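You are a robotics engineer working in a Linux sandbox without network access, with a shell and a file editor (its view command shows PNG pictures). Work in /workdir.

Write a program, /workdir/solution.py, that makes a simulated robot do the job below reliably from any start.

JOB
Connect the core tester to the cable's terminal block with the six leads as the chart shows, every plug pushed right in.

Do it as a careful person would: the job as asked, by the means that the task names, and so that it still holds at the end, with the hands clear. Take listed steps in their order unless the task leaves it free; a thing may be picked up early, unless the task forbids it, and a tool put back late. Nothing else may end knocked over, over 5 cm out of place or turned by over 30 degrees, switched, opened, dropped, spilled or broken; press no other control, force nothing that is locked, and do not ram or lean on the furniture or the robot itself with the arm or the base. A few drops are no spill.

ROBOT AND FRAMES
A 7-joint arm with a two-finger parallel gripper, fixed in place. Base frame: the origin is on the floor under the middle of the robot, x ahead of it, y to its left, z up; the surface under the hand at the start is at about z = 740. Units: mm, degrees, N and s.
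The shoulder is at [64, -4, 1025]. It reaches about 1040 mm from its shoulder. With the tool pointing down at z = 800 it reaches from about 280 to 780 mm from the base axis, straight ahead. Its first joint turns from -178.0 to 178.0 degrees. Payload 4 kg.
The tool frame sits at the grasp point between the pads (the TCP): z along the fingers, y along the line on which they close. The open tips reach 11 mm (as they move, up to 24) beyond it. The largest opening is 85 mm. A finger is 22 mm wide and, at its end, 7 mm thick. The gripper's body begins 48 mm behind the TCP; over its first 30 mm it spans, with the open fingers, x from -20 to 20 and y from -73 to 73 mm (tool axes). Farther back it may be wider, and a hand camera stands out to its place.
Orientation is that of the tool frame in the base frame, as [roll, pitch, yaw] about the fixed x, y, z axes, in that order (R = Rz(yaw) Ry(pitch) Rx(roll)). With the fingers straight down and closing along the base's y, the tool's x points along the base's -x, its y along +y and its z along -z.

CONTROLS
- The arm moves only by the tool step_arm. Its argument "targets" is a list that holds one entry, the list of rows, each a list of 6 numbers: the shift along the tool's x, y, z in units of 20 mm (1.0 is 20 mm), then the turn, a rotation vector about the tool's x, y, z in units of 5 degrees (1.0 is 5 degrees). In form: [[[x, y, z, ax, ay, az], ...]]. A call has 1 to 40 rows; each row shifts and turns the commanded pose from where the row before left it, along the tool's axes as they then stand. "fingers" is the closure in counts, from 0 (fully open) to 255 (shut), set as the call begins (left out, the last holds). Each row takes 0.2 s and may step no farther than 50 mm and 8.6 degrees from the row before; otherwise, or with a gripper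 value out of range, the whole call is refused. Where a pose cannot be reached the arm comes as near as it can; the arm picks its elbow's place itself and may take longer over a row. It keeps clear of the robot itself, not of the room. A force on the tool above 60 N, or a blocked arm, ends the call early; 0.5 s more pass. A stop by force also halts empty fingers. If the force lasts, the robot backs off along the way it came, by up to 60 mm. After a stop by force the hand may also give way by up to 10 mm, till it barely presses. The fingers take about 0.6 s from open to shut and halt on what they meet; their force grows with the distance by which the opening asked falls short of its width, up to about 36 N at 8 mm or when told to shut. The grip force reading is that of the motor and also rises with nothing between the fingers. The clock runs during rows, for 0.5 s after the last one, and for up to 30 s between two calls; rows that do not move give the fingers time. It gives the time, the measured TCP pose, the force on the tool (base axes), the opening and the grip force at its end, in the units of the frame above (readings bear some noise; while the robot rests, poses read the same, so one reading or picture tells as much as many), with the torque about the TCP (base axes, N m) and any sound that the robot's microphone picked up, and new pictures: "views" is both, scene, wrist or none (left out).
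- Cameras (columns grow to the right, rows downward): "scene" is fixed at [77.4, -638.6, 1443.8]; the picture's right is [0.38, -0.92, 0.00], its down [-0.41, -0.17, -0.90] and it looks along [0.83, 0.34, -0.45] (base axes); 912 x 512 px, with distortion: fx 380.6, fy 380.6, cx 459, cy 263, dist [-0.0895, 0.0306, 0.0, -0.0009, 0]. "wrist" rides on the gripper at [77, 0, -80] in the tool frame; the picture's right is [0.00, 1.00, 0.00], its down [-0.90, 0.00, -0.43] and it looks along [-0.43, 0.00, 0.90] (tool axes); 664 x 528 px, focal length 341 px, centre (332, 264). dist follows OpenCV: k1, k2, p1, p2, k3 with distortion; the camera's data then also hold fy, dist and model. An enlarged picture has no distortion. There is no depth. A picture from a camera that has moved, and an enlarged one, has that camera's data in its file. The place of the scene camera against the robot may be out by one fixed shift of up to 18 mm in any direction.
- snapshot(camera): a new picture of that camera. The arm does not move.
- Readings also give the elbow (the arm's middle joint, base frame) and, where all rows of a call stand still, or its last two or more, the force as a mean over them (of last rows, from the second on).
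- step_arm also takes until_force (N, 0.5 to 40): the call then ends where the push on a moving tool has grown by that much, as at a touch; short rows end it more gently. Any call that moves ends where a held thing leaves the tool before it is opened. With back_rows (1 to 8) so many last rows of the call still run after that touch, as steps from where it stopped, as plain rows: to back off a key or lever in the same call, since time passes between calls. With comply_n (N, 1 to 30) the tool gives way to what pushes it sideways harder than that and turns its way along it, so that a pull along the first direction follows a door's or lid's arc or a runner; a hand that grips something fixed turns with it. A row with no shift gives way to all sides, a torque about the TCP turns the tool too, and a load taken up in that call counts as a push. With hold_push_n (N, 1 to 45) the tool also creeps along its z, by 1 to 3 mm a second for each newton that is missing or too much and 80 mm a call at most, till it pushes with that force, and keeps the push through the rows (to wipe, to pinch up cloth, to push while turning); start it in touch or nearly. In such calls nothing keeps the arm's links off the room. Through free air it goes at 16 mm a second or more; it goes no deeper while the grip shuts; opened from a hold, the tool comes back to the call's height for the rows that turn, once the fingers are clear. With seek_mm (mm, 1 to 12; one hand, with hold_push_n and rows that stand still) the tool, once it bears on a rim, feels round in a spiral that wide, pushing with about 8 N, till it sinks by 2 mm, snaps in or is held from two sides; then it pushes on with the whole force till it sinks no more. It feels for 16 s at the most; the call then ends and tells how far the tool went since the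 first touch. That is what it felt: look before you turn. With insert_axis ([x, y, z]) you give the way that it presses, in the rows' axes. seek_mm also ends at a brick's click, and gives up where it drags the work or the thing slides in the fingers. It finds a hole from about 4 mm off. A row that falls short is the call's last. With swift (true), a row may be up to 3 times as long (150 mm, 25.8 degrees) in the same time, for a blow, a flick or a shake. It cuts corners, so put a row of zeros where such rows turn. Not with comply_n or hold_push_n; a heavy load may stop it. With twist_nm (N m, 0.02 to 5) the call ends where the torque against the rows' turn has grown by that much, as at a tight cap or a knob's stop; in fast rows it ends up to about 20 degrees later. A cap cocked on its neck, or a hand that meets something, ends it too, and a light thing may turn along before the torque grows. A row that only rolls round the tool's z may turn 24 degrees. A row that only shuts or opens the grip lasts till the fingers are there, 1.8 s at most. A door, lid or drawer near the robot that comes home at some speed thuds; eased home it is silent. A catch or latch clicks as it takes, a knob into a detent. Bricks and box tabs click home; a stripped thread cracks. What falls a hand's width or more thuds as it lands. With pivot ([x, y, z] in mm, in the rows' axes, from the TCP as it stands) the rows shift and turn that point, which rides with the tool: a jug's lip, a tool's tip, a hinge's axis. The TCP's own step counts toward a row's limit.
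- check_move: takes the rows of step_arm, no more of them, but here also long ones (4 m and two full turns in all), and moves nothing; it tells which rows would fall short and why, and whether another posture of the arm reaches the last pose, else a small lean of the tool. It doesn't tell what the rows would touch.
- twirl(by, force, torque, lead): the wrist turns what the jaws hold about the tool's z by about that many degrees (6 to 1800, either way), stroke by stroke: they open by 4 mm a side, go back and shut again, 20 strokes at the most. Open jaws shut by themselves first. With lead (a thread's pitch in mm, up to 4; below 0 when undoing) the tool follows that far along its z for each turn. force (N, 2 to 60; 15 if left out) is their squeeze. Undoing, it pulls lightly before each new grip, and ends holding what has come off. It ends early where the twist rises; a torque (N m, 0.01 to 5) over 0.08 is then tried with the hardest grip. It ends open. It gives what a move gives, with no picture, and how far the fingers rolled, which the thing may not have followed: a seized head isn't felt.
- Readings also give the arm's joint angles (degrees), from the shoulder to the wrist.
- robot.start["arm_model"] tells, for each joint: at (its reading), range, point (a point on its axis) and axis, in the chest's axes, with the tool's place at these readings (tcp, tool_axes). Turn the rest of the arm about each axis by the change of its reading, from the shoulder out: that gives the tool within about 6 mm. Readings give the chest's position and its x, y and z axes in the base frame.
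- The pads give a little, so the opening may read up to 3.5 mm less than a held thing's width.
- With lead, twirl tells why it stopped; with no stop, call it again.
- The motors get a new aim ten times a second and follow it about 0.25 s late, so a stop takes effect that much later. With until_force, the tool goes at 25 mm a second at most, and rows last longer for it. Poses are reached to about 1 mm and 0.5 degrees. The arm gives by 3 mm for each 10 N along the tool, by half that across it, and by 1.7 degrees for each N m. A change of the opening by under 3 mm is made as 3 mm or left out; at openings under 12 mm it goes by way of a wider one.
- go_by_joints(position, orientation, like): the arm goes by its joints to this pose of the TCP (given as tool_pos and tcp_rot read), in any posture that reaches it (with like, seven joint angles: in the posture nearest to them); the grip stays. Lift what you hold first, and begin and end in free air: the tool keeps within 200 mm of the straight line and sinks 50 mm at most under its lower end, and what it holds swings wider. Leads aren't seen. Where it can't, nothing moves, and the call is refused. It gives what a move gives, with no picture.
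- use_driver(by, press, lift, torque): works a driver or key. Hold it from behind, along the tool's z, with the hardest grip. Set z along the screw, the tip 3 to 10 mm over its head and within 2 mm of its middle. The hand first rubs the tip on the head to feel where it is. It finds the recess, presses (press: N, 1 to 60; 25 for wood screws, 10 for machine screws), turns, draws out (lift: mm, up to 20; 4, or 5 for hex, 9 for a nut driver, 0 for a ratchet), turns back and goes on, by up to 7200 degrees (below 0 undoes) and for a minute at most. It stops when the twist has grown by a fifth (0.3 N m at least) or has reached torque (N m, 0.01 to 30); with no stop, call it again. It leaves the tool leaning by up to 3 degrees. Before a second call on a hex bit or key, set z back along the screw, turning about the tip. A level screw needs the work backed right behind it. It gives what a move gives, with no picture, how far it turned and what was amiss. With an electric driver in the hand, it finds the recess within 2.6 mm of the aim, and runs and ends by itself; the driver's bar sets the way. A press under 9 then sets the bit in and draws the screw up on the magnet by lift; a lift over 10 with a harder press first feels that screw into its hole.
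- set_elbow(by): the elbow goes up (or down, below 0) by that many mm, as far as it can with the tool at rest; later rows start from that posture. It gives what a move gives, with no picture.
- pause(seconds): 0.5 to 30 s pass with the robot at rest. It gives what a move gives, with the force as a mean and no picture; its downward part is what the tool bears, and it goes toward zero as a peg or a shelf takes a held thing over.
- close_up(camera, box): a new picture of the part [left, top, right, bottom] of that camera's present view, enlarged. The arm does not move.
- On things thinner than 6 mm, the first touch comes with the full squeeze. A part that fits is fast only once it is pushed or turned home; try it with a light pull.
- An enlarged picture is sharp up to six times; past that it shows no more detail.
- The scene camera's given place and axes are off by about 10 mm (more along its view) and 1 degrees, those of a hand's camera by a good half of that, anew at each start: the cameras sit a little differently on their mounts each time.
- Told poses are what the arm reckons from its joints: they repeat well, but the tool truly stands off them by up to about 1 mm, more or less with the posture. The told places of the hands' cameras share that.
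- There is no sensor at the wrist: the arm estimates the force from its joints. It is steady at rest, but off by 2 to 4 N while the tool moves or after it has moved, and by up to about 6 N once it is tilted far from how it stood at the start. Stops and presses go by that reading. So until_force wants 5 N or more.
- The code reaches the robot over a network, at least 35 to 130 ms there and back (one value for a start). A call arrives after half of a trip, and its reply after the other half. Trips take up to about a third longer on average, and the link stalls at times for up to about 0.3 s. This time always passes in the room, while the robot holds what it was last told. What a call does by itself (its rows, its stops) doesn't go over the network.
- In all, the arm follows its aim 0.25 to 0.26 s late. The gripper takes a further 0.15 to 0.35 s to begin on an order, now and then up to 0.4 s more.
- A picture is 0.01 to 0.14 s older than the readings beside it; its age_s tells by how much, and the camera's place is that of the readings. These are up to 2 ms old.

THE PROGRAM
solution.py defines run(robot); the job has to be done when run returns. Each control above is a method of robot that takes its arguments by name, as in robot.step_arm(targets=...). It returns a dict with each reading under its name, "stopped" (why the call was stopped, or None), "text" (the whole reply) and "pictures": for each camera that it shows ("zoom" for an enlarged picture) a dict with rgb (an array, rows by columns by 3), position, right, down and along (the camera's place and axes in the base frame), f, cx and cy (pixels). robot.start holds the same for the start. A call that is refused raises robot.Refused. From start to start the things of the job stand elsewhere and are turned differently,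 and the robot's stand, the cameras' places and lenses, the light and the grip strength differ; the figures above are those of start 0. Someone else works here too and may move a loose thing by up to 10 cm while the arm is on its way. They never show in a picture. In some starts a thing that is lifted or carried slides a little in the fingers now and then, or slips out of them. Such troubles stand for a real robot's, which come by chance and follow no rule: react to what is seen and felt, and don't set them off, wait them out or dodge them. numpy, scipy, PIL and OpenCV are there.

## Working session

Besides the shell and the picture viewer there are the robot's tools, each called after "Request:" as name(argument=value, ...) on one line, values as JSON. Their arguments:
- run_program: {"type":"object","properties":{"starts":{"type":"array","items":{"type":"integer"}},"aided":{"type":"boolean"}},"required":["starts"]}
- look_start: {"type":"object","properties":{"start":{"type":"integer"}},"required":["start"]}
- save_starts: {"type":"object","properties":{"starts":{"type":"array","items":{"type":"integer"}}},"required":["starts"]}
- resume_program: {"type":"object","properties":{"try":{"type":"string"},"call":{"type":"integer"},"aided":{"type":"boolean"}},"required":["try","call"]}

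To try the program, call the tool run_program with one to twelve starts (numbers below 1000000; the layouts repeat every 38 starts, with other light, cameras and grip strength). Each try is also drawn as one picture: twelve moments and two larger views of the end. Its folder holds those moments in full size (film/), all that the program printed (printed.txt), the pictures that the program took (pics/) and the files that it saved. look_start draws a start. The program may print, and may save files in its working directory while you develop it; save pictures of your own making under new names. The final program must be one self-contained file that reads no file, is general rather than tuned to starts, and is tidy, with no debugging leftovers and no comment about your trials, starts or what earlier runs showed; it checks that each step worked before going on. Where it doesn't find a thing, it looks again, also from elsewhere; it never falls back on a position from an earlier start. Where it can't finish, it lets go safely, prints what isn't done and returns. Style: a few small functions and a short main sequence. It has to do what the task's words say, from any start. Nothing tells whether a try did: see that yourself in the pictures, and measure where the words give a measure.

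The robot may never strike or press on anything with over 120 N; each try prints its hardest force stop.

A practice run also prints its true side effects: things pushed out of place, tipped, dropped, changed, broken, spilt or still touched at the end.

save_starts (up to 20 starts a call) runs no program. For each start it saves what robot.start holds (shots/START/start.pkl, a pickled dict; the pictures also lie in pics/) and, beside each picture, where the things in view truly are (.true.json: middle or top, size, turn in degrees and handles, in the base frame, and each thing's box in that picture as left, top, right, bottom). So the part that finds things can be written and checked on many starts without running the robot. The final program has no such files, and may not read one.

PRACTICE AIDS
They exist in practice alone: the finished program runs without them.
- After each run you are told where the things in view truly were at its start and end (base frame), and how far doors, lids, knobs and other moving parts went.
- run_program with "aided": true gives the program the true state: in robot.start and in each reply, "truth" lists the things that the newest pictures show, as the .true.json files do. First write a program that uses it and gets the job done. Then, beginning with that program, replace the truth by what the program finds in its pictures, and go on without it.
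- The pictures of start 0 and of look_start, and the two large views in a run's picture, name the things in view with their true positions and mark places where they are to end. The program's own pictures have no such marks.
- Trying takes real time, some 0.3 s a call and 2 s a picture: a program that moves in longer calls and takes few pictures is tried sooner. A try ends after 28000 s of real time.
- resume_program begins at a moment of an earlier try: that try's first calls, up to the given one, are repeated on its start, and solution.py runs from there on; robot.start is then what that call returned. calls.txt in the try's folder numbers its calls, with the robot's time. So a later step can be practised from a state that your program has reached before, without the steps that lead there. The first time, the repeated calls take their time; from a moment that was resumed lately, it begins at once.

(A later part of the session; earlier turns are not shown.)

```bash
cd /workdir && cat parts/p2_boxes.py parts/p25_plugs.py
```

```text
# ---------------------------------------------------------------- colours

HUES = {"red": (-25, 11), "orange": (11, 34), "yellow": (34, 80), "green": (100, 170), "blue": (198, 245)}


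def colour_masks(rgb, grey):
    """A mask for each lead colour and one for gold; grey is the colour of the bench."""
    hue, sat, val = cv2.split(cv2.cvtColor(np.float32(rgb / grey), cv2.COLOR_RGB2HSV))
    vivid = (sat * val > 0.42) & (sat > 0.24)
    masks = {name: vivid & ((hue - low) % 360 < high - low) for name, (low, high) in HUES.items()}
    masks["white"] = ~vivid & (val * (1 - sat) > min(1.55, 225 / grey.max()))
    masks["gold"] = (sat * val > 0.2) & (val > 1.2) & (hue > 30) & (hue < 80)
    return masks


def edge_field(image, blur, floor):
    """Each pixel's edge strength (0 to 1) and direction, as the cosine and sine of twice its angle."""
    smooth = cv2.GaussianBlur(np.float32(image), (0, 0), blur)
    gx, gy = (cv2.Sobel(smooth, -1, *d, scale=blur / 3.2) for d in ((1, 0), (0, 1)))
    xx, yy, xy = (gx * gx).sum(2), (gy * gy).sum(2), (gx * gy).sum(2)
    return np.dstack([xx - yy, 2 * xy]) / (xx + yy + floor ** 2)[..., None]


# ---------------------------------------------------------------- tester and terminal block

@dataclass
class Panel:
    """The front of a box: the middle of its row of sockets and the way plugs go in."""
    at: np.ndarray
    heading: float

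    def point(self, forward=0.0, left=0.0, up=0.0):
        return (self.at + np.multiply.outer(forward, ahead(self.heading))
                + np.multiply.outer(left, ahead(self.heading + 90)) + np.multiply.outer(up, UP))

    def local(self, points):
        return (points - self.at) @ np.column_stack([ahead(self.heading), ahead(self.heading + 90), UP])

    def socket(self, index):
        return self.point(left=(2.5 - index) * SOCKET_PITCH)


def spot_tester(view):
    """The tester's panel from its row of coloured rings, or None."""
    masks = colour_masks(view.rgb, np.full(3, 110.0))
    spots = {}
    for name in HUES:
        _, _, stats, centres = cv2.connectedComponentsWithStats(np.uint8(masks[name]))
        small = (stats[:, 4] > 25) & (stats[:, 2:4].max(1) < 60) & (view.rays(centres)[:, 2] < -0.2)
        spots[COLOURS.index(name)] = view.on_plane(centres[small], UP * SOCKET_Z)
    best, best_score = None, 3.0
    for left, right in ((0, 3), (1, 5), (0, 5), (1, 3), (0, 2), (2, 5)):
        for a in spots[left]:
            for b in spots[right]:
                step = (b - a) / (right - left)
                if abs(np.linalg.norm(step) - SOCKET_PITCH) > 3:
                    continue
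                panel = Panel(a + step * (2.5 - left), bearing(step) + 90)
                misses = [np.linalg.norm(seen - panel.socket(k), axis=1).min(initial=99) for k, seen in spots.items()]
                below = view.sample(panel.point(left=np.linspace(-80, 80, 17)[None], up=-24.0))
                score = np.clip(1.1 - (np.array(misses) / 8) ** 2, 0, None).sum()
                if score > best_score and np.median(below) < 110 and panel.local(view.at)[0] < -50:
                    best, best_score = panel, score
    return best


def ring_scores(view, panel, half_width, half_height, step):
    """How well a socket's ring fits, on a grid over the panel's plane."""
    margin = 14
    across = np.arange(-half_width - margin, half_width + margin + step / 2, step)
    down = np.arange(-half_height - margin, half_height + margin + step / 2, step)
    field = edge_field(view.sample(panel.point(left=-across[None], up=-down[:, None])), 0.5 / step + 0.5, 25)
    x, y = np.meshgrid(*[np.arange(-margin, margin + step / 2, step)] * 2)
    weight = np.exp(-0.5 * ((np.hypot(x, y) - RING_RADIUS) / max(0.4, 0.7 * step)) ** 2)
    angle = 2 * np.arctan2(y, x)
    ring = np.dstack([weight * np.cos(angle), weight * np.sin(angle)]) / weight.sum()
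    return cv2.matchTemplate(field, np.float32(ring), cv2.TM_CCORR)


def spot_row(view, guess):
    """How well six rings fit the picture near the guess, and the panel where they fit best."""
    best, pitch, within = (0.0, guess), int(SOCKET_PITCH), 14
    for forward in range(-18, 19, 6):
        for turn in (-3, 0, 3):
            panel = Panel(guess.point(forward), guess.heading + turn)
            scores = ring_scores(view, panel, within + 2.5 * pitch, 40, 1.0)
            rings = np.stack([scores[:, k * pitch:k * pitch + 2 * within + 1] for k in range(6)])
            total = np.sqrt(np.clip(rings, 0, None)).mean(0) ** 2
            row, column = np.unravel_index(total.argmax(), total.shape)
            if total.max() > best[0]:
                pixel = view.project(panel.point(left=within - column, up=40 - row))
                best = (total.max(), Panel(view.on_plane(pixel, panel.at), panel.heading))
    return best


def sight_ring(view, panel, index, within=7):
    """The pixel of a socket's middle, or None where its ring does not show whole."""
    centre = Panel(panel.socket(index), panel.heading)
    scores = ring_scores(view, centre, within, within, 0.25)
    fine = cv2.resize(scores, None, fx=5, fy=5, interpolation=cv2.INTER_CUBIC)
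    down, right = (np.array(np.unravel_index(fine.argmax(), fine.shape)) - 2) / 20 - within
    return view.project(centre.point(left=-right, up=-down)) if scores.max() > 0.5 else None


def finger_seam(view, at, axes):
    """A pixel on the dark seam between the shut fingers."""
    across, along = np.meshgrid(np.arange(-150, 151) / 10, np.arange(-4.0, 19.0))
    profile = view.sample(at + np.dstack([np.full_like(across, 11), across, along]) @ axes.T).mean((0, 2))
    offsets = np.arange(-50, 51) / 10
    seam, flanks = np.exp(-(offsets / 1.0) ** 2), np.exp(-((np.abs(offsets) - 3) / 1.2) ** 2)
    shift = np.correlate(np.log(profile + 5), flanks / flanks.sum() - seam / seam.sum()).argmax() / 10 - 10
    return view.project(at + axes @ [11, shift, 7])


def adjust(mount, panels, sightings, seams):
    """Fit the camera's mount and both panels to the sightings of sockets and of the fingers' seam."""
    def unpack(x):
        return x[:6], [Panel(np.array([*x[k:k + 2], SOCKET_Z]), x[k + 2]) for k in (6, 9)]

    def misfit(x):
        mount, panels = unpack(x)
        errors = [mount[:3] / 4, mount[3:] / 0.5]
        for picture, which, index, pixel in sightings:
            view, socket = View(picture, mount), panels[which].socket(index)
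            errors.append((view.project(socket) - pixel) / view.f * np.linalg.norm(socket - view.at) / 0.6)
        for picture, pixel, at, axes in seams:
            seam = View(picture, mount).on_plane(pixel, at + 11 * axes[:, 0], axes[:, 0])
            errors.append([(seam - at) @ axes[:, 1] / 0.15])
        return np.concatenate(errors)

    start = np.concatenate([mount] + [[*p.at[:2], p.heading] for p in panels])
    fit = least_squares(misfit, start, loss="soft_l1")
    return *unpack(fit.x), 0.6 * float(np.median(np.abs(fit.fun[6:])))


def search_tester(hand):
    """Sweep the camera over the bench till the tester shows."""
    hand.take_posture(30.0)
    for reach in (0, 70):
        for azimuth in (30, 55, 5, -20, -45, -70, 80, 105):
            here = bearing(hand.at)
            arc = np.linspace(here, azimuth, int(abs(azimuth - here) / 30) + 2)[1:]
            hand.reach(*[rest_pose(a).shifted(reach * ahead(a)) for a in arc], speed=200)
            tester = spot_tester(hand.look())
            if tester:
                return tester
    raise GiveUp("the tester was not found")


def find_panels(hand):
    """Find the tester and the block beside it, and calibrate the hand camera on their sockets."""
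    tester = search_tester(hand)
    for back, left in ((140, -113), (110, -150), (170, -150)):
        pose = Pose(tester.point(-back, left, 170), tester.heading, 30.0)
        if pose.reachable and hand.reach(pose):
            view = hand.look()
            fit, tester = spot_row(view, tester)
            block_fit, block = spot_row(view, Panel(tester.point(left=-BOX_SPACING), tester.heading))
            panels = min(fit, block_fit) > 0.3 and calibrate(hand, [tester, block])
            if panels:
                return panels
    raise GiveUp("the sockets of the tester and the block could not be measured")


def calibrate(hand, panels):
    """Look at the sockets from several sides; the panels as measured, or None."""
    pictures = []
    for which, back, up, turn, tilt in ((1, 110, 150, 0, 20), (1, 40, 150, 30, 0), (1, 60, 100, 0, 20),
                                        (0, 60, 100, 0, 20), (0, 50, 170, -30, 0), (0, 85, 120, 0, 32)):
        heading = panels[which].heading + turn
        hand.reach(Pose(panels[which].at - back * ahead(heading) + up * UP, heading, tilt))
        pictures.append(hand.look().picture)
    hand.reach(replace(hand.pose.shifted(40 * UP - 40 * ahead(hand.pose.heading)), tilt=0.0))
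    hand.grip(0.0)
    shut, at, axes, seams = hand.look().picture, hand.at, hand.axes, []
    hand.grip(85.0)
    for within in (13, 5):
        sightings = [(picture, w, k, pixel) for picture in pictures for w in (0, 1) for k in range(6)
                     if (pixel := sight_ring(View(picture, hand.mount), panels[w], k, within)) is not None]
        hand.mount, panels, error = adjust(hand.mount, panels, sightings, seams)
        seams = [(shut, finger_seam(View(shut, hand.mount), at, axes), at, axes)]
    trace("calibrated", len(sightings), round(error, 2), hand.mount.round(2), panels)
    return panels if error < 1.0 and len({s[1:3] for s in sightings}) >= 10 else None


# ---------------------------------------------------------------- plugs

def prism(sides, *rings):
    turn = np.arange(sides) * 2 * np.pi / sides
    return np.array([[along, radius * np.cos(a), radius * np.sin(a)] for along, radius in rings for a in turn])


# Sleeve, body and pin of a plug, along its axis from its middle.
PIN_TIP, BODY_FRONT, SHOULDER_AT, SLEEVE_END, PLUG_RADIUS = 28.0, 10.0, -18.0, -28.0, 7.0
PLUG_PARTS = (prism(10, (SLEEVE_END, 2.7), (SHOULDER_AT, 4.2)),
              prism(8, (SHOULDER_AT, 6.3), (SHOULDER_AT + 0.7, PLUG_RADIUS), (BODY_FRONT, PLUG_RADIUS)),
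              prism(12, (BODY_FRONT, 2.0), (PIN_TIP, 2.0)))
LYING_Z, CORD_RADIUS = BENCH + 6.8, 2.5


@dataclass(eq=False)
class Plug:
    colour: str
    at: np.ndarray
    heading: float
    pitch: float = 0.0
    roll: float = 0.0
    fit: float = 0.0
    sight: object = None

    @property
    def axes(self):
        return Rotation.from_euler("xyz", [self.roll, -self.pitch, self.heading], degrees=True).as_matrix()

    def point(self, along):
        return self.at + along * self.axes[:, 0]

    def moved(self, by):
        """Shifted forward, left and up, and turned in heading, pitch and roll."""
        at = self.at + by[0] * ahead(self.heading) + by[1] * ahead(self.heading + 90) + by[2] * UP
        return replace(self, at=at, heading=self.heading + by[3], pitch=self.pitch + by[4], roll=self.roll + by[5])


def outline(view, plug, pin=True, flanks=True):
    """Points of the plug on its outline in the picture, and the outline's normals there."""
    hulls, points, normals = [], [], []
    for corners in PLUG_PARTS:
        pixels = np.float32(view.project(plug.at + corners @ plug.axes.T))
        order = cv2.convexHull(pixels, returnPoints=False).ravel()
        hulls.append((corners[order], pixels[order]))
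    spacing = 1.2 * view.f / np.linalg.norm(plug.at - view.at)
    for corners, pixels in hulls:
        for a, b, p, q in zip(corners, np.roll(corners, 1, 0), pixels, np.roll(pixels, 1, 0)):
            count = int(np.linalg.norm(q - p) / spacing + 0.7) if max(a[0], b[0]) > SLEEVE_END else 0
            for part in (np.arange(count) + 0.5) / max(count, 1):
                pixel = tuple(map(float, p + (q - p) * part))
                if all(other is pixels or cv2.pointPolygonTest(other, pixel, True) < -spacing / 3 for _, other in hulls):
                    points.append(a + (b - a) * part)
                    normals.append(unit(q - p)[::-1] * [1, -1])
    points, normals = np.array(points).reshape(-1, 3), np.array(normals).reshape(-1, 2)
    on_flank = np.abs(points[:, 0] - (SHOULDER_AT + BODY_FRONT) / 2) < (BODY_FRONT - SHOULDER_AT) / 2 - 0.8
    shown = (pin | (points[:, 0] < BODY_FRONT + 0.1)) & (flanks | ~on_flank)
    return points[shown], normals[shown]


def shading_free(rgb):
    """The picture in channels where changes of colour count for more than changes of shade."""
    logs = np.log(cv2.GaussianBlur(np.float32(rgb), (0, 0), 0.8) + 25)
    return logs - 0.7 * logs.mean(2, keepdims=True)


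def fit_plug(view, image, guess, slack, **shown):
    """Move the guess, within about the slack of each of its six ways, till its outline lies on edges."""
    change, scale = np.zeros(6), view.f / np.linalg.norm(guess.at - view.at)

    def pixels(by):
        plug = guess.moved(by)
        return view.project(plug.at + points @ plug.axes.T)

    for reach in (2.0, 1.2, 0.7, 0.5):
        points, normals = outline(view, guess.moved(change), **shown)
        if len(points) < 12:
            return replace(guess, fit=0.0)
        steps = np.linspace(-1, 1, 25) * max(reach * scale, 2.0)
        here = pixels(change)
        line = np.float32(here[:, None] + normals[:, None] * steps[:, None])
        profile = cv2.remap(image, line[..., 0], line[..., 1], cv2.INTER_CUBIC, borderMode=cv2.BORDER_REPLICATE)
        slope = np.linalg.norm(np.gradient(profile, steps, axis=1), axis=2)
        peak = (slope * np.exp(-0.8 * np.linspace(-1, 1, 25) ** 2)).argmax(1)
        near = np.exp(-0.5 * ((steps - steps[peak, None]) / 1.2) ** 2) * slope ** 2 + 1e-12
        miss = (near * steps).sum(1) / near.sum(1) / scale
        weight = np.minimum(slope.max(1) / 0.04, 1.0) ** 2
        moves = np.stack([((pixels(change + 0.1 * way) - here) * normals).sum(1) for way in np.eye(6)], 1) / (0.1 * scale)
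        step = np.zeros(6)
        for _ in range(5):
            trust = weight / (1 + ((miss - moves @ step) / (0.3 * reach + 0.6 / scale)) ** 2)
            stiff = (moves.T * trust) / 0.3 ** 2
            step = np.linalg.solve(stiff @ moves + np.diag(1 / np.square(slack)), stiff @ miss - change / np.square(slack))
        change = change + step
    return replace(guess.moved(change), fit=float(trust.mean()))


# Probes on a plug as seen from any side: along, across, and what it counts to find its colour there.
PROBES = np.array([(s, t, 1.0) for s in (-15, -10, -4, 2, 7) for t in (-4.5, 0, 4.5)]
                  + [(-22, 0, 1.0), (-26, 0, 1.5), (-32, 0, 1.5), (-37, 0, 1.0), (34, 0, -1.0), (38, 0, -1.0)]
                  + [(s, t, -1.0) for s in (-28, -24, 17, 21, 26) for t in (-6.5, 6.5)]
                  + [(s, t, -0.5) for s in (-14, -4, 6) for t in (-10, 10)])
PIN_PROBES = np.array([(s, 0, 1.5) for s in (18, 22, 25)])


def plug_scores(view, masks, colour, middles, headings):
    """How much each place and heading looks like a plug of that colour, 1 at the most."""
    along = np.array([ahead(h) for h in headings])[None, :, None]
    across = unit(np.cross(along, (middles - view.at)[:, None, None]))
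    total = 0.0
    for probes, mask in ((PROBES, masks[colour]), (PIN_PROBES, masks["gold"])):
        points = middles[:, None, None] + along * probes[:, :1] + across * probes[:, 1:2]
        found = view.sample(points.reshape(len(middles), -1, 3), mask).reshape(points.shape[:3])
        total = total + found @ probes[:, 2]
    return total / (PROBES[:, 2].clip(0).sum() + PIN_PROBES[:, 2].sum())


def lying_plugs(view, masks, seen):
    """The plugs that lie on the bench where the picture shows it."""
    image, plugs, headings = shading_free(view.rgb), [], np.arange(0.0, 360.0, 10.0)
    soft = {name: cv2.GaussianBlur(np.float32(mask), (0, 0), 0.7) for name, mask in masks.items()}
    soft["yellow"] = np.maximum(soft["yellow"], soft["gold"] - soft["orange"])

    def fitted(guess):
        plug = fit_plug(view, image, guess, [3, 3, 0.4, 10, 1, 5])
        return replace(plug, fit=plug.fit * plug_scores(view, soft, plug.colour, plug.at[None], [plug.heading])[0, 0])

    for colour in COLOURS:
        depth = cv2.distanceTransform(np.uint8(soft[colour] > 0.4), cv2.DIST_L2, 5)
        rows, columns = np.nonzero((depth > 2) & seen)
        middles = view.on_plane(np.column_stack([columns, rows]), LYING_Z * UP)
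        middles = middles[depth[rows, columns] * np.linalg.norm(middles - view.at, axis=1) / view.f > 4.0]
        middles = middles[np.unique(np.round(middles / 1.5), axis=0, return_index=True)[1]][:3000]
        scores = plug_scores(view, soft, colour, middles, headings) if len(middles) else np.zeros((1, 1))
        while scores.max() > 0.62:
            place, turn = np.unravel_index(scores.argmax(), scores.shape)
            guess = Plug(colour, middles[place], headings[turn])
            plugs += [fitted(guess), fitted(guess.moved([-8, 0, 0, 180, 0, 0]))]
            offset = (middles - guess.at) @ guess.axes
            scores[(np.abs(offset[:, 0] + 4) < 24) & (np.abs(offset[:, 1]) < 10)] = 0
    return distinct(sorted((p for p in plugs if p.fit > 0.5), key=lambda p: -p.fit))


def distinct(plugs):
    """Of plugs in the same place, only the first."""
    return [p for k, p in enumerate(plugs) if all(np.linalg.norm(p.point(-4) - q.point(-4)) > 11 for q in plugs[:k])]
```

```bash
cd /workdir && cat parts/p3_world.py parts/p4_leads.py
```

```text
# ---------------------------------------------------------------- room for the hand

TRAVEL_Z = BENCH + 180


def finger_reach(opening):
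    """How far the fingertips stand beyond the TCP."""
    return 24.0 - 13.0 * (opening / 85.0) ** 2.2


def hand_balls(opening):
    """The hand as balls in the tool frame, a row of x, y, z and radius for each."""
    half, tip = opening / 2, finger_reach(opening)
    knuckle = 58 + opening / 9
    half_hand = [(x, half + 3.7, tip - back, 3.7) for x in (-7.5, 0, 7.5) for back in (3.7, 10)]
    half_hand += [(x, half + 7, tip - back, 7) for x in (-4, 4) for back in (17, 26, 35)]
    half_hand += [(x, half + 9 - (half - 4) * s, tip - 47 - 52 * s, 8) for x in (-12, 12) for s in (0, 0.3, 0.6)]
    half_hand += [(0, (half + 26) * (1 - s) + knuckle * s, (tip - 52) * (1 - s) - 66 * s, 10) for s in (0, 0.33, 0.66, 1)]
    half_hand += [(0, 22, -68, 21), (0, 42, -72, 14)]
    balls = half_hand + [(x, -y, z, r) for x, y, z, r in half_hand]
    balls += [(0, 0, -68, 21), (0, 0, -112, 40), (84, 0, -95, 32), (55, 0, -165, 48)]
    return np.array(balls + [(0, 0, -z, 48) for z in (150, 200, 250, 310)])


class Bench:
    """The bench in the frame of the two boxes: what stands on it and where the hand fits."""
    FRONT, BACK, SIDE, CELL = -310.0, 390.0, 640.0, 2.5
    COIL, COIL_RADIUS, COIL_HEIGHT = np.array([245.0, -310.0]), 128.0, 85.0
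    # Tester, block, cable tail, chart foot, chart (twice) and back rim, as low and high corners.
    SOLIDS = np.array([[[0, 5, -9], [115, 221, 136]], [[0, -221, -9], [92, -5, 101]],
                       [[90, -230, -9], [260, -90, 70]], [[125, -50, -9], [390, 400, 12]],
                       [[135, -70, 0], [390, 440, 260]], [[190, -70, 0], [390, 450, 420]],
                       [[385, -650, -9], [420, 650, 90]]], float)

    def __init__(self, tester, block):
        self.panels = tester, block
        self.frame = Panel((tester.at + block.at) / 2 - (SOCKET_Z - BENCH) * UP,
                           bearing(tester.at - block.at) - 90)
        self.plugged, self.loose, self.failures, self.under, self.moves = set(), [], [], Counter(), 0
        self.cells = self.frame.point(np.arange(self.FRONT, 150, self.CELL)[:, None],
                                      np.arange(-self.SIDE, self.SIDE, self.CELL)[None], CORD_RADIUS)
        self.taken = np.zeros(self.cells.shape[:2], bool)

    def socket(self, colour, end):
        """The socket for a lead's end (0 at the tester, 1 at the block), as a panel of its own."""
        number, terminal = CHART[colour]
        panel = self.panels[end]
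        return Panel(panel.socket(TERMINALS.index(terminal) if end else number - 1), panel.heading)

    def open_ends(self, colour):
        return [end for end in (0, 1) if (colour, end) not in self.plugged]

    def failures_near(self, plug):
        return sum(colour == plug.colour and np.linalg.norm(at - plug.at) < 15 for colour, at in self.failures)

    def free_around(self, points):
        """How far points are from the nearest lead, as last seen."""
        free = cv2.distanceTransform(np.uint8(~self.taken), cv2.DIST_L2, 5) * self.CELL
        cell = (self.frame.local(points)[..., :2] - [self.FRONT, -self.SIDE]) / self.CELL
        cell = np.clip(cell.round().astype(int), 0, np.array(free.shape) - 1)
        return free[cell[..., 0], cell[..., 1]]

    def solids(self):
        middles = [self.frame.local(self.socket(*which).at) for which in self.plugged]
        return np.array([*self.SOLIDS, *([middle + [-40, -7, -7], middle + [0, 7, 7]] for middle in middles)])

    def distance(self, points, with_plugs=True):
        """How far points are from everything that stands on the bench."""
        local = self.frame.local(points)
        low, high = np.moveaxis(self.solids() if with_plugs else self.SOLIDS, 1, 0)
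        beyond = np.maximum(low - local[..., None, :], local[..., None, :] - high)
        to_solids = np.linalg.norm(np.maximum(beyond, 0), axis=-1) + np.minimum(beyond.max(-1), 0)
        to_coil = np.maximum(np.linalg.norm(local[..., :2] - self.COIL, axis=-1) - self.COIL_RADIUS,
                             local[..., 2] - self.COIL_HEIGHT)
        return np.minimum(to_solids.min(-1), to_coil)

    def clearance(self, pose, opening):
        balls = hand_balls(opening)
        centres = pose.at + balls[:, :3] @ pose.axes.T
        camera_gap = (centres[:, 2] - balls[:, 3])[balls[:, 3] > 30].min() - BENCH
        return min((self.distance(centres) - balls[:, 3]).min(), camera_gap)

    def in_sight(self, points, eye):
        parts = np.linspace(0.02, 1, 40) ** 2
        return self.distance(points[..., None, :] + (eye - points)[..., None, :] * parts[:, None], False).min(-1) > 0


def route_is_free(bench, poses, opening, margin):
    for start, end in zip(poses, poses[1:]):
        count = int(max(np.linalg.norm(end.at - start.at) / 15, abs(end.heading - start.heading) / 8)) + 1
        for pose in (start.towards(end, k / count) for k in range(1, count + 1)):
            if not pose.reachable or bench.clearance(pose, opening) < margin:
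                return False
    return True


def raised(pose, height):
    return pose.shifted(UP * max(height - pose.at[2], 0))


def travel(hand, bench, goal, opening):
    """Take the empty hand to a pose, by the first of a few routes that is free."""
    def hub(pose):
        forward, left, _ = bench.frame.local(pose.at)
        at = bench.frame.point(min(forward, -110), left)
        return Pose(ahead(bearing(at)) * np.clip(np.hypot(*at[:2]), 450, 620) + UP * 950, pose.heading, 10.0)

    if hand.pose.at[2] < TRAVEL_Z - 50:
        hand.move(raised(hand.pose, TRAVEL_Z - 50))
    if not hand.in_posture:
        hand.move(hub(hand.pose), rest_pose(bearing(hand.pose.at)))
        hand.take_posture(bearing(hand.at))
    start, over = hand.pose, raised(goal, TRAVEL_Z - 50)
    routes = ([over], [raised(start, TRAVEL_Z), raised(goal, TRAVEL_Z)], [raised(start, TRAVEL_Z), hub(goal), over],
              [raised(start, TRAVEL_Z), hub(start), hub(start.towards(goal, 0.5)), hub(goal), over])
    widest = max(opening, hand.opening)
    route = next((r for r in routes if route_is_free(bench, [start, *r], widest, 8)), routes[-1])
    return hand.reach(*route, goal, speed=200, opening=opening)


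def viewpoint(bench, target, distances, shun=()):
    """A pose from which the camera has the target in the free upper part of its picture."""
    options = []
    for turn in range(-105, 106, 15):
        for tilt in (0.0, 10.0, 20.0, 32.0):
            for rank, distance in enumerate(distances):
                axes = tool_axes(bench.frame.heading + turn, tilt)
                eye = target - distance * axes @ [-0.26, 0, 0.966]
                cost = abs(turn) / 60 + tilt / 12 + rank
                cost += sum(5 * np.exp(-np.linalg.norm(eye - used) / (0.3 * distance)) for used in shun)
                options.append((cost, eye, Pose(eye - axes @ CAMERA_IN_TOOL, bench.frame.heading + turn, tilt)))
    best, best_cost = None, np.inf
    around = target + 30 * np.array([[0, 0, 0], [1, 0, 0], [-1, 0, 0], [0, 1, 0], [0, -1, 0]])
    around = around[bench.distance(around, False) > 6]
    for cost, eye, pose in sorted(options, key=lambda option: option[0]):
        if cost < best_cost and pose.reachable and bench.clearance(pose, 40) > 20:
            cost += 10 * (~bench.in_sight(around, eye)).sum() / max(len(around), 1)
            if cost < best_cost:
                best, best_cost = pose, cost
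    return best


# ---------------------------------------------------------------- finding the leads

SURVEY_SPOTS = [(-170, 330), (0, 400), (20, 270), (-150, 0), (-170, -330), (0, -400), (20, -270)]
FINGER_THICKNESS, TETHER = 7.4, 440.0


class Sight:
    """What a picture shows of the bench top."""

    def __init__(self, hand, bench):
        self.view, self.moves = hand.look(), bench.moves
        self.open = self.open_bench(hand, bench)
        grey = np.median(self.view.rgb[self.open], 0) if self.open.sum() > 500 else np.full(3, 110.0)
        self.masks = colour_masks(self.view.rgb, grey)
        self.clutter = np.float32(np.any([self.masks[colour] for colour in COLOURS], 0))

    def open_bench(self, hand, bench):
        """The pixels where neither the fingers nor anything that stands there hides the bench."""
        view = self.view
        pixels = np.dstack(np.meshgrid(*map(np.arange, view.rgb.shape[1::-1])))
        points = view.on_plane(pixels, BENCH * UP)
        forward, left, _ = np.moveaxis(bench.frame.local(points), -1, 0)
        mask = np.uint8((forward > bench.FRONT + 4) & (forward < bench.BACK) & (np.abs(left) < bench.SIDE - 5)
                        & (np.linalg.norm(points - view.at, axis=-1) < 600) & (view.rays(pixels)[..., 2] < 0)
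                        & (pixels[..., 1] < view.project(hand.at + hand.axes @ [11, 0, 24])[1] - 4))
        for low, high in bench.solids():
            grid = np.meshgrid(*np.linspace(np.maximum(low - 2, [-np.inf, -np.inf, 0]), high + 2, 7).T)
            inside = bench.frame.point(*(axis.ravel() for axis in grid))
            inside = inside[(inside - view.at) @ view.axes[:, 2] > 20]
            if len(inside):
                cv2.fillConvexPoly(mask, cv2.convexHull(np.int32(view.project(inside))), 0)
        return mask > 0

    def shows(self, plug):
        ends = np.array([[plug.point(along) for along in (SLEEVE_END - 10, 0, PIN_TIP)]])
        return np.linalg.norm(plug.at - self.view.at) < 480 and self.view.sample(ends, np.float32(self.open)).min() > 0.9

    def room_beside(self, at, heading, radius, along):
        """The clear width to the left and to the right of something round that lies there."""
        ray, side = at - self.view.at, ahead(heading + 90)
        own = radius * np.hypot(1, ray @ side / ray[2]) + 1.2 + 1.5 * np.linalg.norm(ray) / self.view.f
        across = np.arange(own, radius + 24)
        line = at + np.arange(*along)[:, None, None] * ahead(heading)
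        taken = [(self.view.sample(line + across[:, None] * way, self.clutter) > 0.5).sum(0) > 1 for way in (side, -side)]
        return np.array([across[row].min(initial=radius + 24) for row in taken]) - radius

    def crossings(self):
        """For each place where two leads cross, the colours of the lower and the upper one."""
        masks = {colour: without_specks(self.masks[colour] & self.open, 120) for colour in COLOURS}
        for pair in combinations(COLOURS, 2):
            count, contacts = cv2.connectedComponents(grown(grown(masks[pair[0]], 2) & grown(masks[pair[1]], 2), 3))
            for contact in (contacts == k for k in range(1, count)):
                parts = [cv2.connectedComponents(without_specks(masks[colour] & grown(contact, 8), 25))[1] for colour in pair]
                first, second = (len(set(labels[contact]) - {0}) for labels in parts)
                if min(first, second) > 0 and first != second:
                    yield pair if first > second else pair[::-1]


def grown(mask, by):
    return cv2.dilate(np.uint8(mask), np.ones((2 * by + 1, 2 * by + 1)))


def without_specks(mask, size):
    _, labels, stats, _ = cv2.connectedComponentsWithStats(np.uint8(mask))
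    return np.uint8((labels > 0) & (stats[labels, 4] > size))


def look_over(hand, bench):
    """Take a picture and bring the list of loose plugs up to date."""
    sight = Sight(hand, bench)
    found = [replace(plug, sight=sight) for plug in lying_plugs(sight.view, sight.masks, sight.open)]
    kept = [plug for plug in bench.loose if not sight.shows(plug)]
    bench.loose = [plug for plug in distinct(found + kept) if bench.open_ends(plug.colour)]
    bench.under.update(sight.crossings())
    shown = sight.view.sample(bench.cells, np.float32(sight.open)) > 0.5
    bench.taken[shown] = sight.view.sample(bench.cells, sight.clutter)[shown] > 0.5
    trace("   sees", [(p.colour, *bench.frame.local(p.at)[:2].round().tolist(), round(wrap(p.heading - bench.frame.heading)), round(float(p.fit), 2)) for p in found])
    note("sight", loose=[(p.colour, p.at, p.heading, p.fit) for p in found], plugged=set(bench.plugged))
    return sight


def inspect(hand, bench, target, distances=(340, 280, 220), shun=()):
    pose = viewpoint(bench, target, distances, shun)
    if pose is None:
        return None
    travel(hand, bench, pose, 30.0)
    return look_over(hand, bench)


def twin_of(bench, plug):
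    return next((p for p in bench.loose if p.colour == plug.colour and np.linalg.norm(p.at - plug.at) > 11), None)


def effort(bench, plug):
    """Lower for plugs that are easy to take, lie on top and are in the way of the others."""
    (forward, left, _), twin = bench.frame.local(plug.at), twin_of(bench, plug)
    outer = twin is not None and abs(bench.frame.local(twin.at)[1]) < abs(left)
    above = sum(bench.under[plug.colour, other] > bench.under[other, plug.colour]
                for other in COLOURS if bench.open_ends(other))
    return (abs(left) / 100 + forward / 200 + outer + 2.5 * above + 1.5 * bench.failures_near(plug)
            + (plan_grasp(bench, plug) is None) + 5 * max(0.7 - plug.fit, 0))


def next_plug(hand, bench):
    """The plug to deal with next, freshly seen: the other end of a begun lead comes first."""
    begun = [colour for colour in COLOURS if len(bench.open_ends(colour)) == 1]
    for wanted in (begun, COLOURS) if begun else (COLOURS,):
        spots, eyes = [bench.frame.point(*spot) for spot in 2 * SURVEY_SPOTS], []
        while spots:
            plug = min((p for p in bench.loose if p.colour in wanted), key=lambda p: effort(bench, p), default=None)
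            if plug is None:
                spot = min(range(min(len(spots), (len(spots) - 1) % len(SURVEY_SPOTS) + 1)),
                           key=lambda k: np.linalg.norm(spots[k] - hand.at))
                sight = inspect(hand, bench, spots.pop(spot), shun=eyes)
                eyes += [sight.view.at] if sight else []
            elif plug.sight.moves == bench.moves:
                return plug
            else:
                bench.loose.remove(plug)
                inspect(hand, bench, plug.point(-40))
    raise GiveUp("no more plugs could be found")


# ---------------------------------------------------------------- taking hold

def pinch(bench, sight, at, heading, radius, tilts, height):
    """Pose and opening for the fingers round something that lies along the heading, or None."""
    gaps = sight.room_beside(at, heading, radius, (-15, 14))
    if gaps.min() < FINGER_THICKNESS + 2.5:
        return None
    play = np.minimum((gaps - FINGER_THICKNESS) / 2, 6.0)
    opening = 2 * radius + play.sum()
    for tilt in tilts:
        axes = tool_axes(heading, tilt)
        tips = at + ahead(heading + 90) * (play[0] - play[1]) / 2
        tips[2] = BENCH + height + 11 * np.sin(np.radians(tilt))
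        pose = Pose(tips - axes[:, 2] * finger_reach(2 * radius), heading, tilt)
        above = pose.shifted(75 * UP)
        if pose.reachable and above.reachable and min(bench.clearance(p, opening) for p in (pose, above)) > 6:
            return pose, opening
    return None


def plan_grasp(bench, plug):
    return pinch(bench, plug.sight, plug.point(-8.5), plug.heading, PLUG_RADIUS, (15.0, 19.0, 23.0, 27.0, 11.0), 1.3)


def come_down(hand, pose, opening):
    """Lower the open fingers round something and shut them; the width that they hold."""
    hand.reach(pose.shifted(16 * UP), opening=opening, within=0.9)
    if not hand.move(pose, speed=25, until_force=12) and hand.at[2] > pose.at[2] + 2.5:
        return 0.0
    if hand.at[2] > pose.at[2] + 0.8 and hand.force[2] < 6:
        hand.move(hand.pose.shifted(UP * (pose.at[2] - hand.at[2])))
    return hand.grip(0.0)


def let_go(hand, opening):
    hand.grip(opening)
    hand.move(hand.pose.shifted(-40 * hand.pose.axes[:, 2]), speed=80)


@dataclass
class Hold:
    """A plug in the fingers: where it was when the hand was at that pose."""
    plug: Plug
    pose: Pose

    def plug_with(self, pose):
        at = pose.at + pose.axes @ self.pose.axes.T @ (self.plug.at - self.pose.at)
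        return replace(self.plug, at=at, heading=self.plug.heading + pose.heading - self.pose.heading,
                       pitch=self.plug.pitch + pose.tilt - self.pose.tilt)

    def pose_for(self, socket, depth):
        """The pose that has the plug in line with the socket and its tip that deep inside."""
        turned = Pose(self.pose.at, self.pose.heading + socket.heading - self.plug.heading,
                      np.clip(self.pose.tilt - self.plug.pitch, 11, 33))
        return turned.shifted(socket.point(depth) - self.plug_with(turned).point(PIN_TIP))

    def tip(self, hand, socket):
        """The pin's tip: how deep in the socket, and how far left of its axis and above it."""
        return socket.local(self.plug_with(hand.measured).point(PIN_TIP))


def holds_plug(hand):
    return 11.0 < hand.width < 15.5


def pick_up(hand, bench, plug):
    """Look at the plug from close by and grasp it; the hold, or None."""
    pose, opening = plan_grasp(bench, plug)
    hovers = [pose.shifted(80 * UP + forward * ahead(pose.heading)) for forward in (18, 9, 0)]
    travel(hand, bench, next((p for p in hovers if p.reachable and bench.clearance(p, 30) > 6), hovers[-1]), opening)
    bench.loose = [other for other in bench.loose if other is not plug]
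    sight = look_over(hand, bench)
    plug = next((p for p in bench.loose if p.sight is sight and p.colour == plug.colour
                 and np.linalg.norm(p.at - plug.at) < 15 and abs(wrap(p.heading - plug.heading)) < 30), None)
    plan = plug and plan_grasp(bench, plug)
    if not plan:
        return None
    bench.moves += 1
    come_down(hand, *plan)
    if not holds_plug(hand):
        let_go(hand, plan[1] + 3)
        return None
    bench.loose.remove(plug)
    pose = hand.measured
    centred = plug.at - ((plug.at - pose.at) @ pose.axes[:, 1]) * pose.axes[:, 1]
    return Hold(replace(plug, at=centred, heading=pose.heading, pitch=0.0), pose)


def cord_points(sight, colour):
    """Points along the middle of a lead's cord, each with the cord's heading there."""
    rows, columns = np.nonzero(sight.masks[colour] & sight.open)
    points = sight.view.on_plane(np.column_stack([columns, rows]), (BENCH + CORD_RADIUS) * UP)
    for seed in points[np.unique(np.round(points / 12), axis=0, return_index=True)[1]]:
        near = points[np.linalg.norm(points - seed, axis=1) < 13]
        if len(near) > 15:
            spread, ways = np.linalg.eigh(np.cov(near[:, :2].T))
            if spread[0] < 2.2 ** 2 and spread[1] > 6 ** 2:
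                yield near.mean(0), bearing(ways[:, 1])


def plan_laying(hand_pose, bench, plug, trail, facing):
    """The hand's pose for laying down, at a free place, a plug that it holds that far behind its middle.

    facing is the way from the fingers to the plug.
    """
    anchors = [bench.socket(plug.colour, end).at for end in (0, 1) if end not in bench.open_ends(plug.colour)]
    places = bench.cells[10:100:6, ::6].reshape(-1, 3)
    turns = np.array([0.0, -25, 25, -50, 50])
    ways = np.array([ahead(facing + turn) for turn in turns])
    ends = places[:, None] + trail * ways
    free = np.min([bench.free_around(ends + along * ways) for along in (-25, -10, 10, 25)], 0)
    cost = (np.linalg.norm(places - hand_pose.at, axis=1)[:, None] / 120 + np.abs(turns) / 80
            + np.maximum(42 - free, 0) / 8 + np.maximum(18 - bench.free_around(places), 0)[:, None] / 10
            + np.abs(wrap(facing + turns - bench.frame.heading)) / 90)
    forward, left, _ = np.moveaxis(bench.frame.local(ends), -1, 0)
    cost += np.clip(forward + 150, 0, None) * np.interp(np.abs(left), [230, 330], [1 / 25, 1 / 120])
    for _, at in bench.failures + [(None, plug.at)]:
        cost += 3 * np.exp(-(np.linalg.norm(ends - at, axis=-1) / 35) ** 2)
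    for anchor in anchors:
        cost[np.linalg.norm(places - anchor, axis=1) > max(TETHER - trail - 30, np.linalg.norm(hand_pose.at - anchor))] += 99
    cost[(forward < bench.FRONT + 45) | (bench.distance(ends) < 55)] += 99
    for place, turn in zip(*np.unravel_index(cost.argsort(None)[:min((cost < 99).sum(), 1500)], cost.shape)):
        pose = Pose(places[place] * [1, 1, 0] + hand_pose.at * UP, hand_pose.heading + turns[turn], hand_pose.tilt)
        takings = [Pose(ends[place, turn] + along * ways[turn] + 25 * UP, facing + turns[turn], 19.0) for along in (-14, 12)]
        if pose.reachable and all(p.reachable and bench.clearance(p, 30) > 18 for p in (pose, *takings)):
            return pose
    return None


def expect(bench, plug, at):
    """Note where a plug that was moved should be looked for."""
    bench.loose = [p for p in bench.loose if np.linalg.norm(p.at - plug.at) > 11]
    bench.loose.append(replace(plug, at=at * [1, 1, 0] + LYING_Z * UP))


def plan_tow(bench, sight, plug):
    """The pinch on the plug's cord, and the hand's route for lifting the plug and laying it down."""
    points = [(np.linalg.norm(at - plug.at), at, way) for at, way in cord_points(sight, plug.colour)]
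    points = sorted((p for p in points if 45 < p[0] < 310), key=lambda p: p[0] + 60 * (abs(wrap(2 * (p[2] - bearing(plug.at - p[1])))) > 70))
    tries = 0
    for trail, at, way in points:
        heading = bearing(at) + wrap(2 * (way - bearing(at))) / 2
        facing = heading if (plug.at - at) @ ahead(heading) > 0 else heading + 180
        plan = pinch(bench, sight, at, heading, CORD_RADIUS + 1, (4.0, 12.0, 19.0, 26.0), 0.5)
        laying = plan and plan_laying(plan[0], bench, plug, trail, facing)
        if laying:
            back = -ahead(facing + laying.heading - heading)
            for height in (min(0.75 * trail, 110) + 25, 30):
                route = [plan[0].shifted(30 * UP), plan[0].towards(laying, 0.3).shifted(height * UP),
                         laying.shifted(height * UP - 0.5 * min(trail, 120) * back), laying.shifted(8 * UP)]
                if route_is_free(bench, route, 5, 5):
                    return plan, route, laying.at - trail * back
        tries += bool(plan)
        if tries > 14:
            break
    return None


def tow(hand, bench, plug):
    """Pinch the cord and bring its plug to where the hand can take it."""
    eyes = []
    for behind in (90, 170, 40, 240):
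        sight = inspect(hand, bench, plug.point(-behind), (300, 240, 360), eyes)
        eyes += [sight.view.at] if sight else []
        plan = sight and plan_tow(bench, sight, plug)
        if plan:
            (pose, opening), route, landing = plan
            trace("tow", plug.colour, bench.frame.local(plug.at).round(), "by", bench.frame.local(pose.at).round(), "to", bench.frame.local(route[-1].at).round(), "lands", bench.frame.local(landing).round())
            travel(hand, bench, pose.shifted(50 * UP), opening)
            bench.moves += 1
            if 1.5 < come_down(hand, pose, opening) < 8:
                hand.move(*route, speed=90)
                expect(bench, plug, landing)
            let_go(hand, opening + 3)
            return
    trace("no tow for", plug.colour)
```

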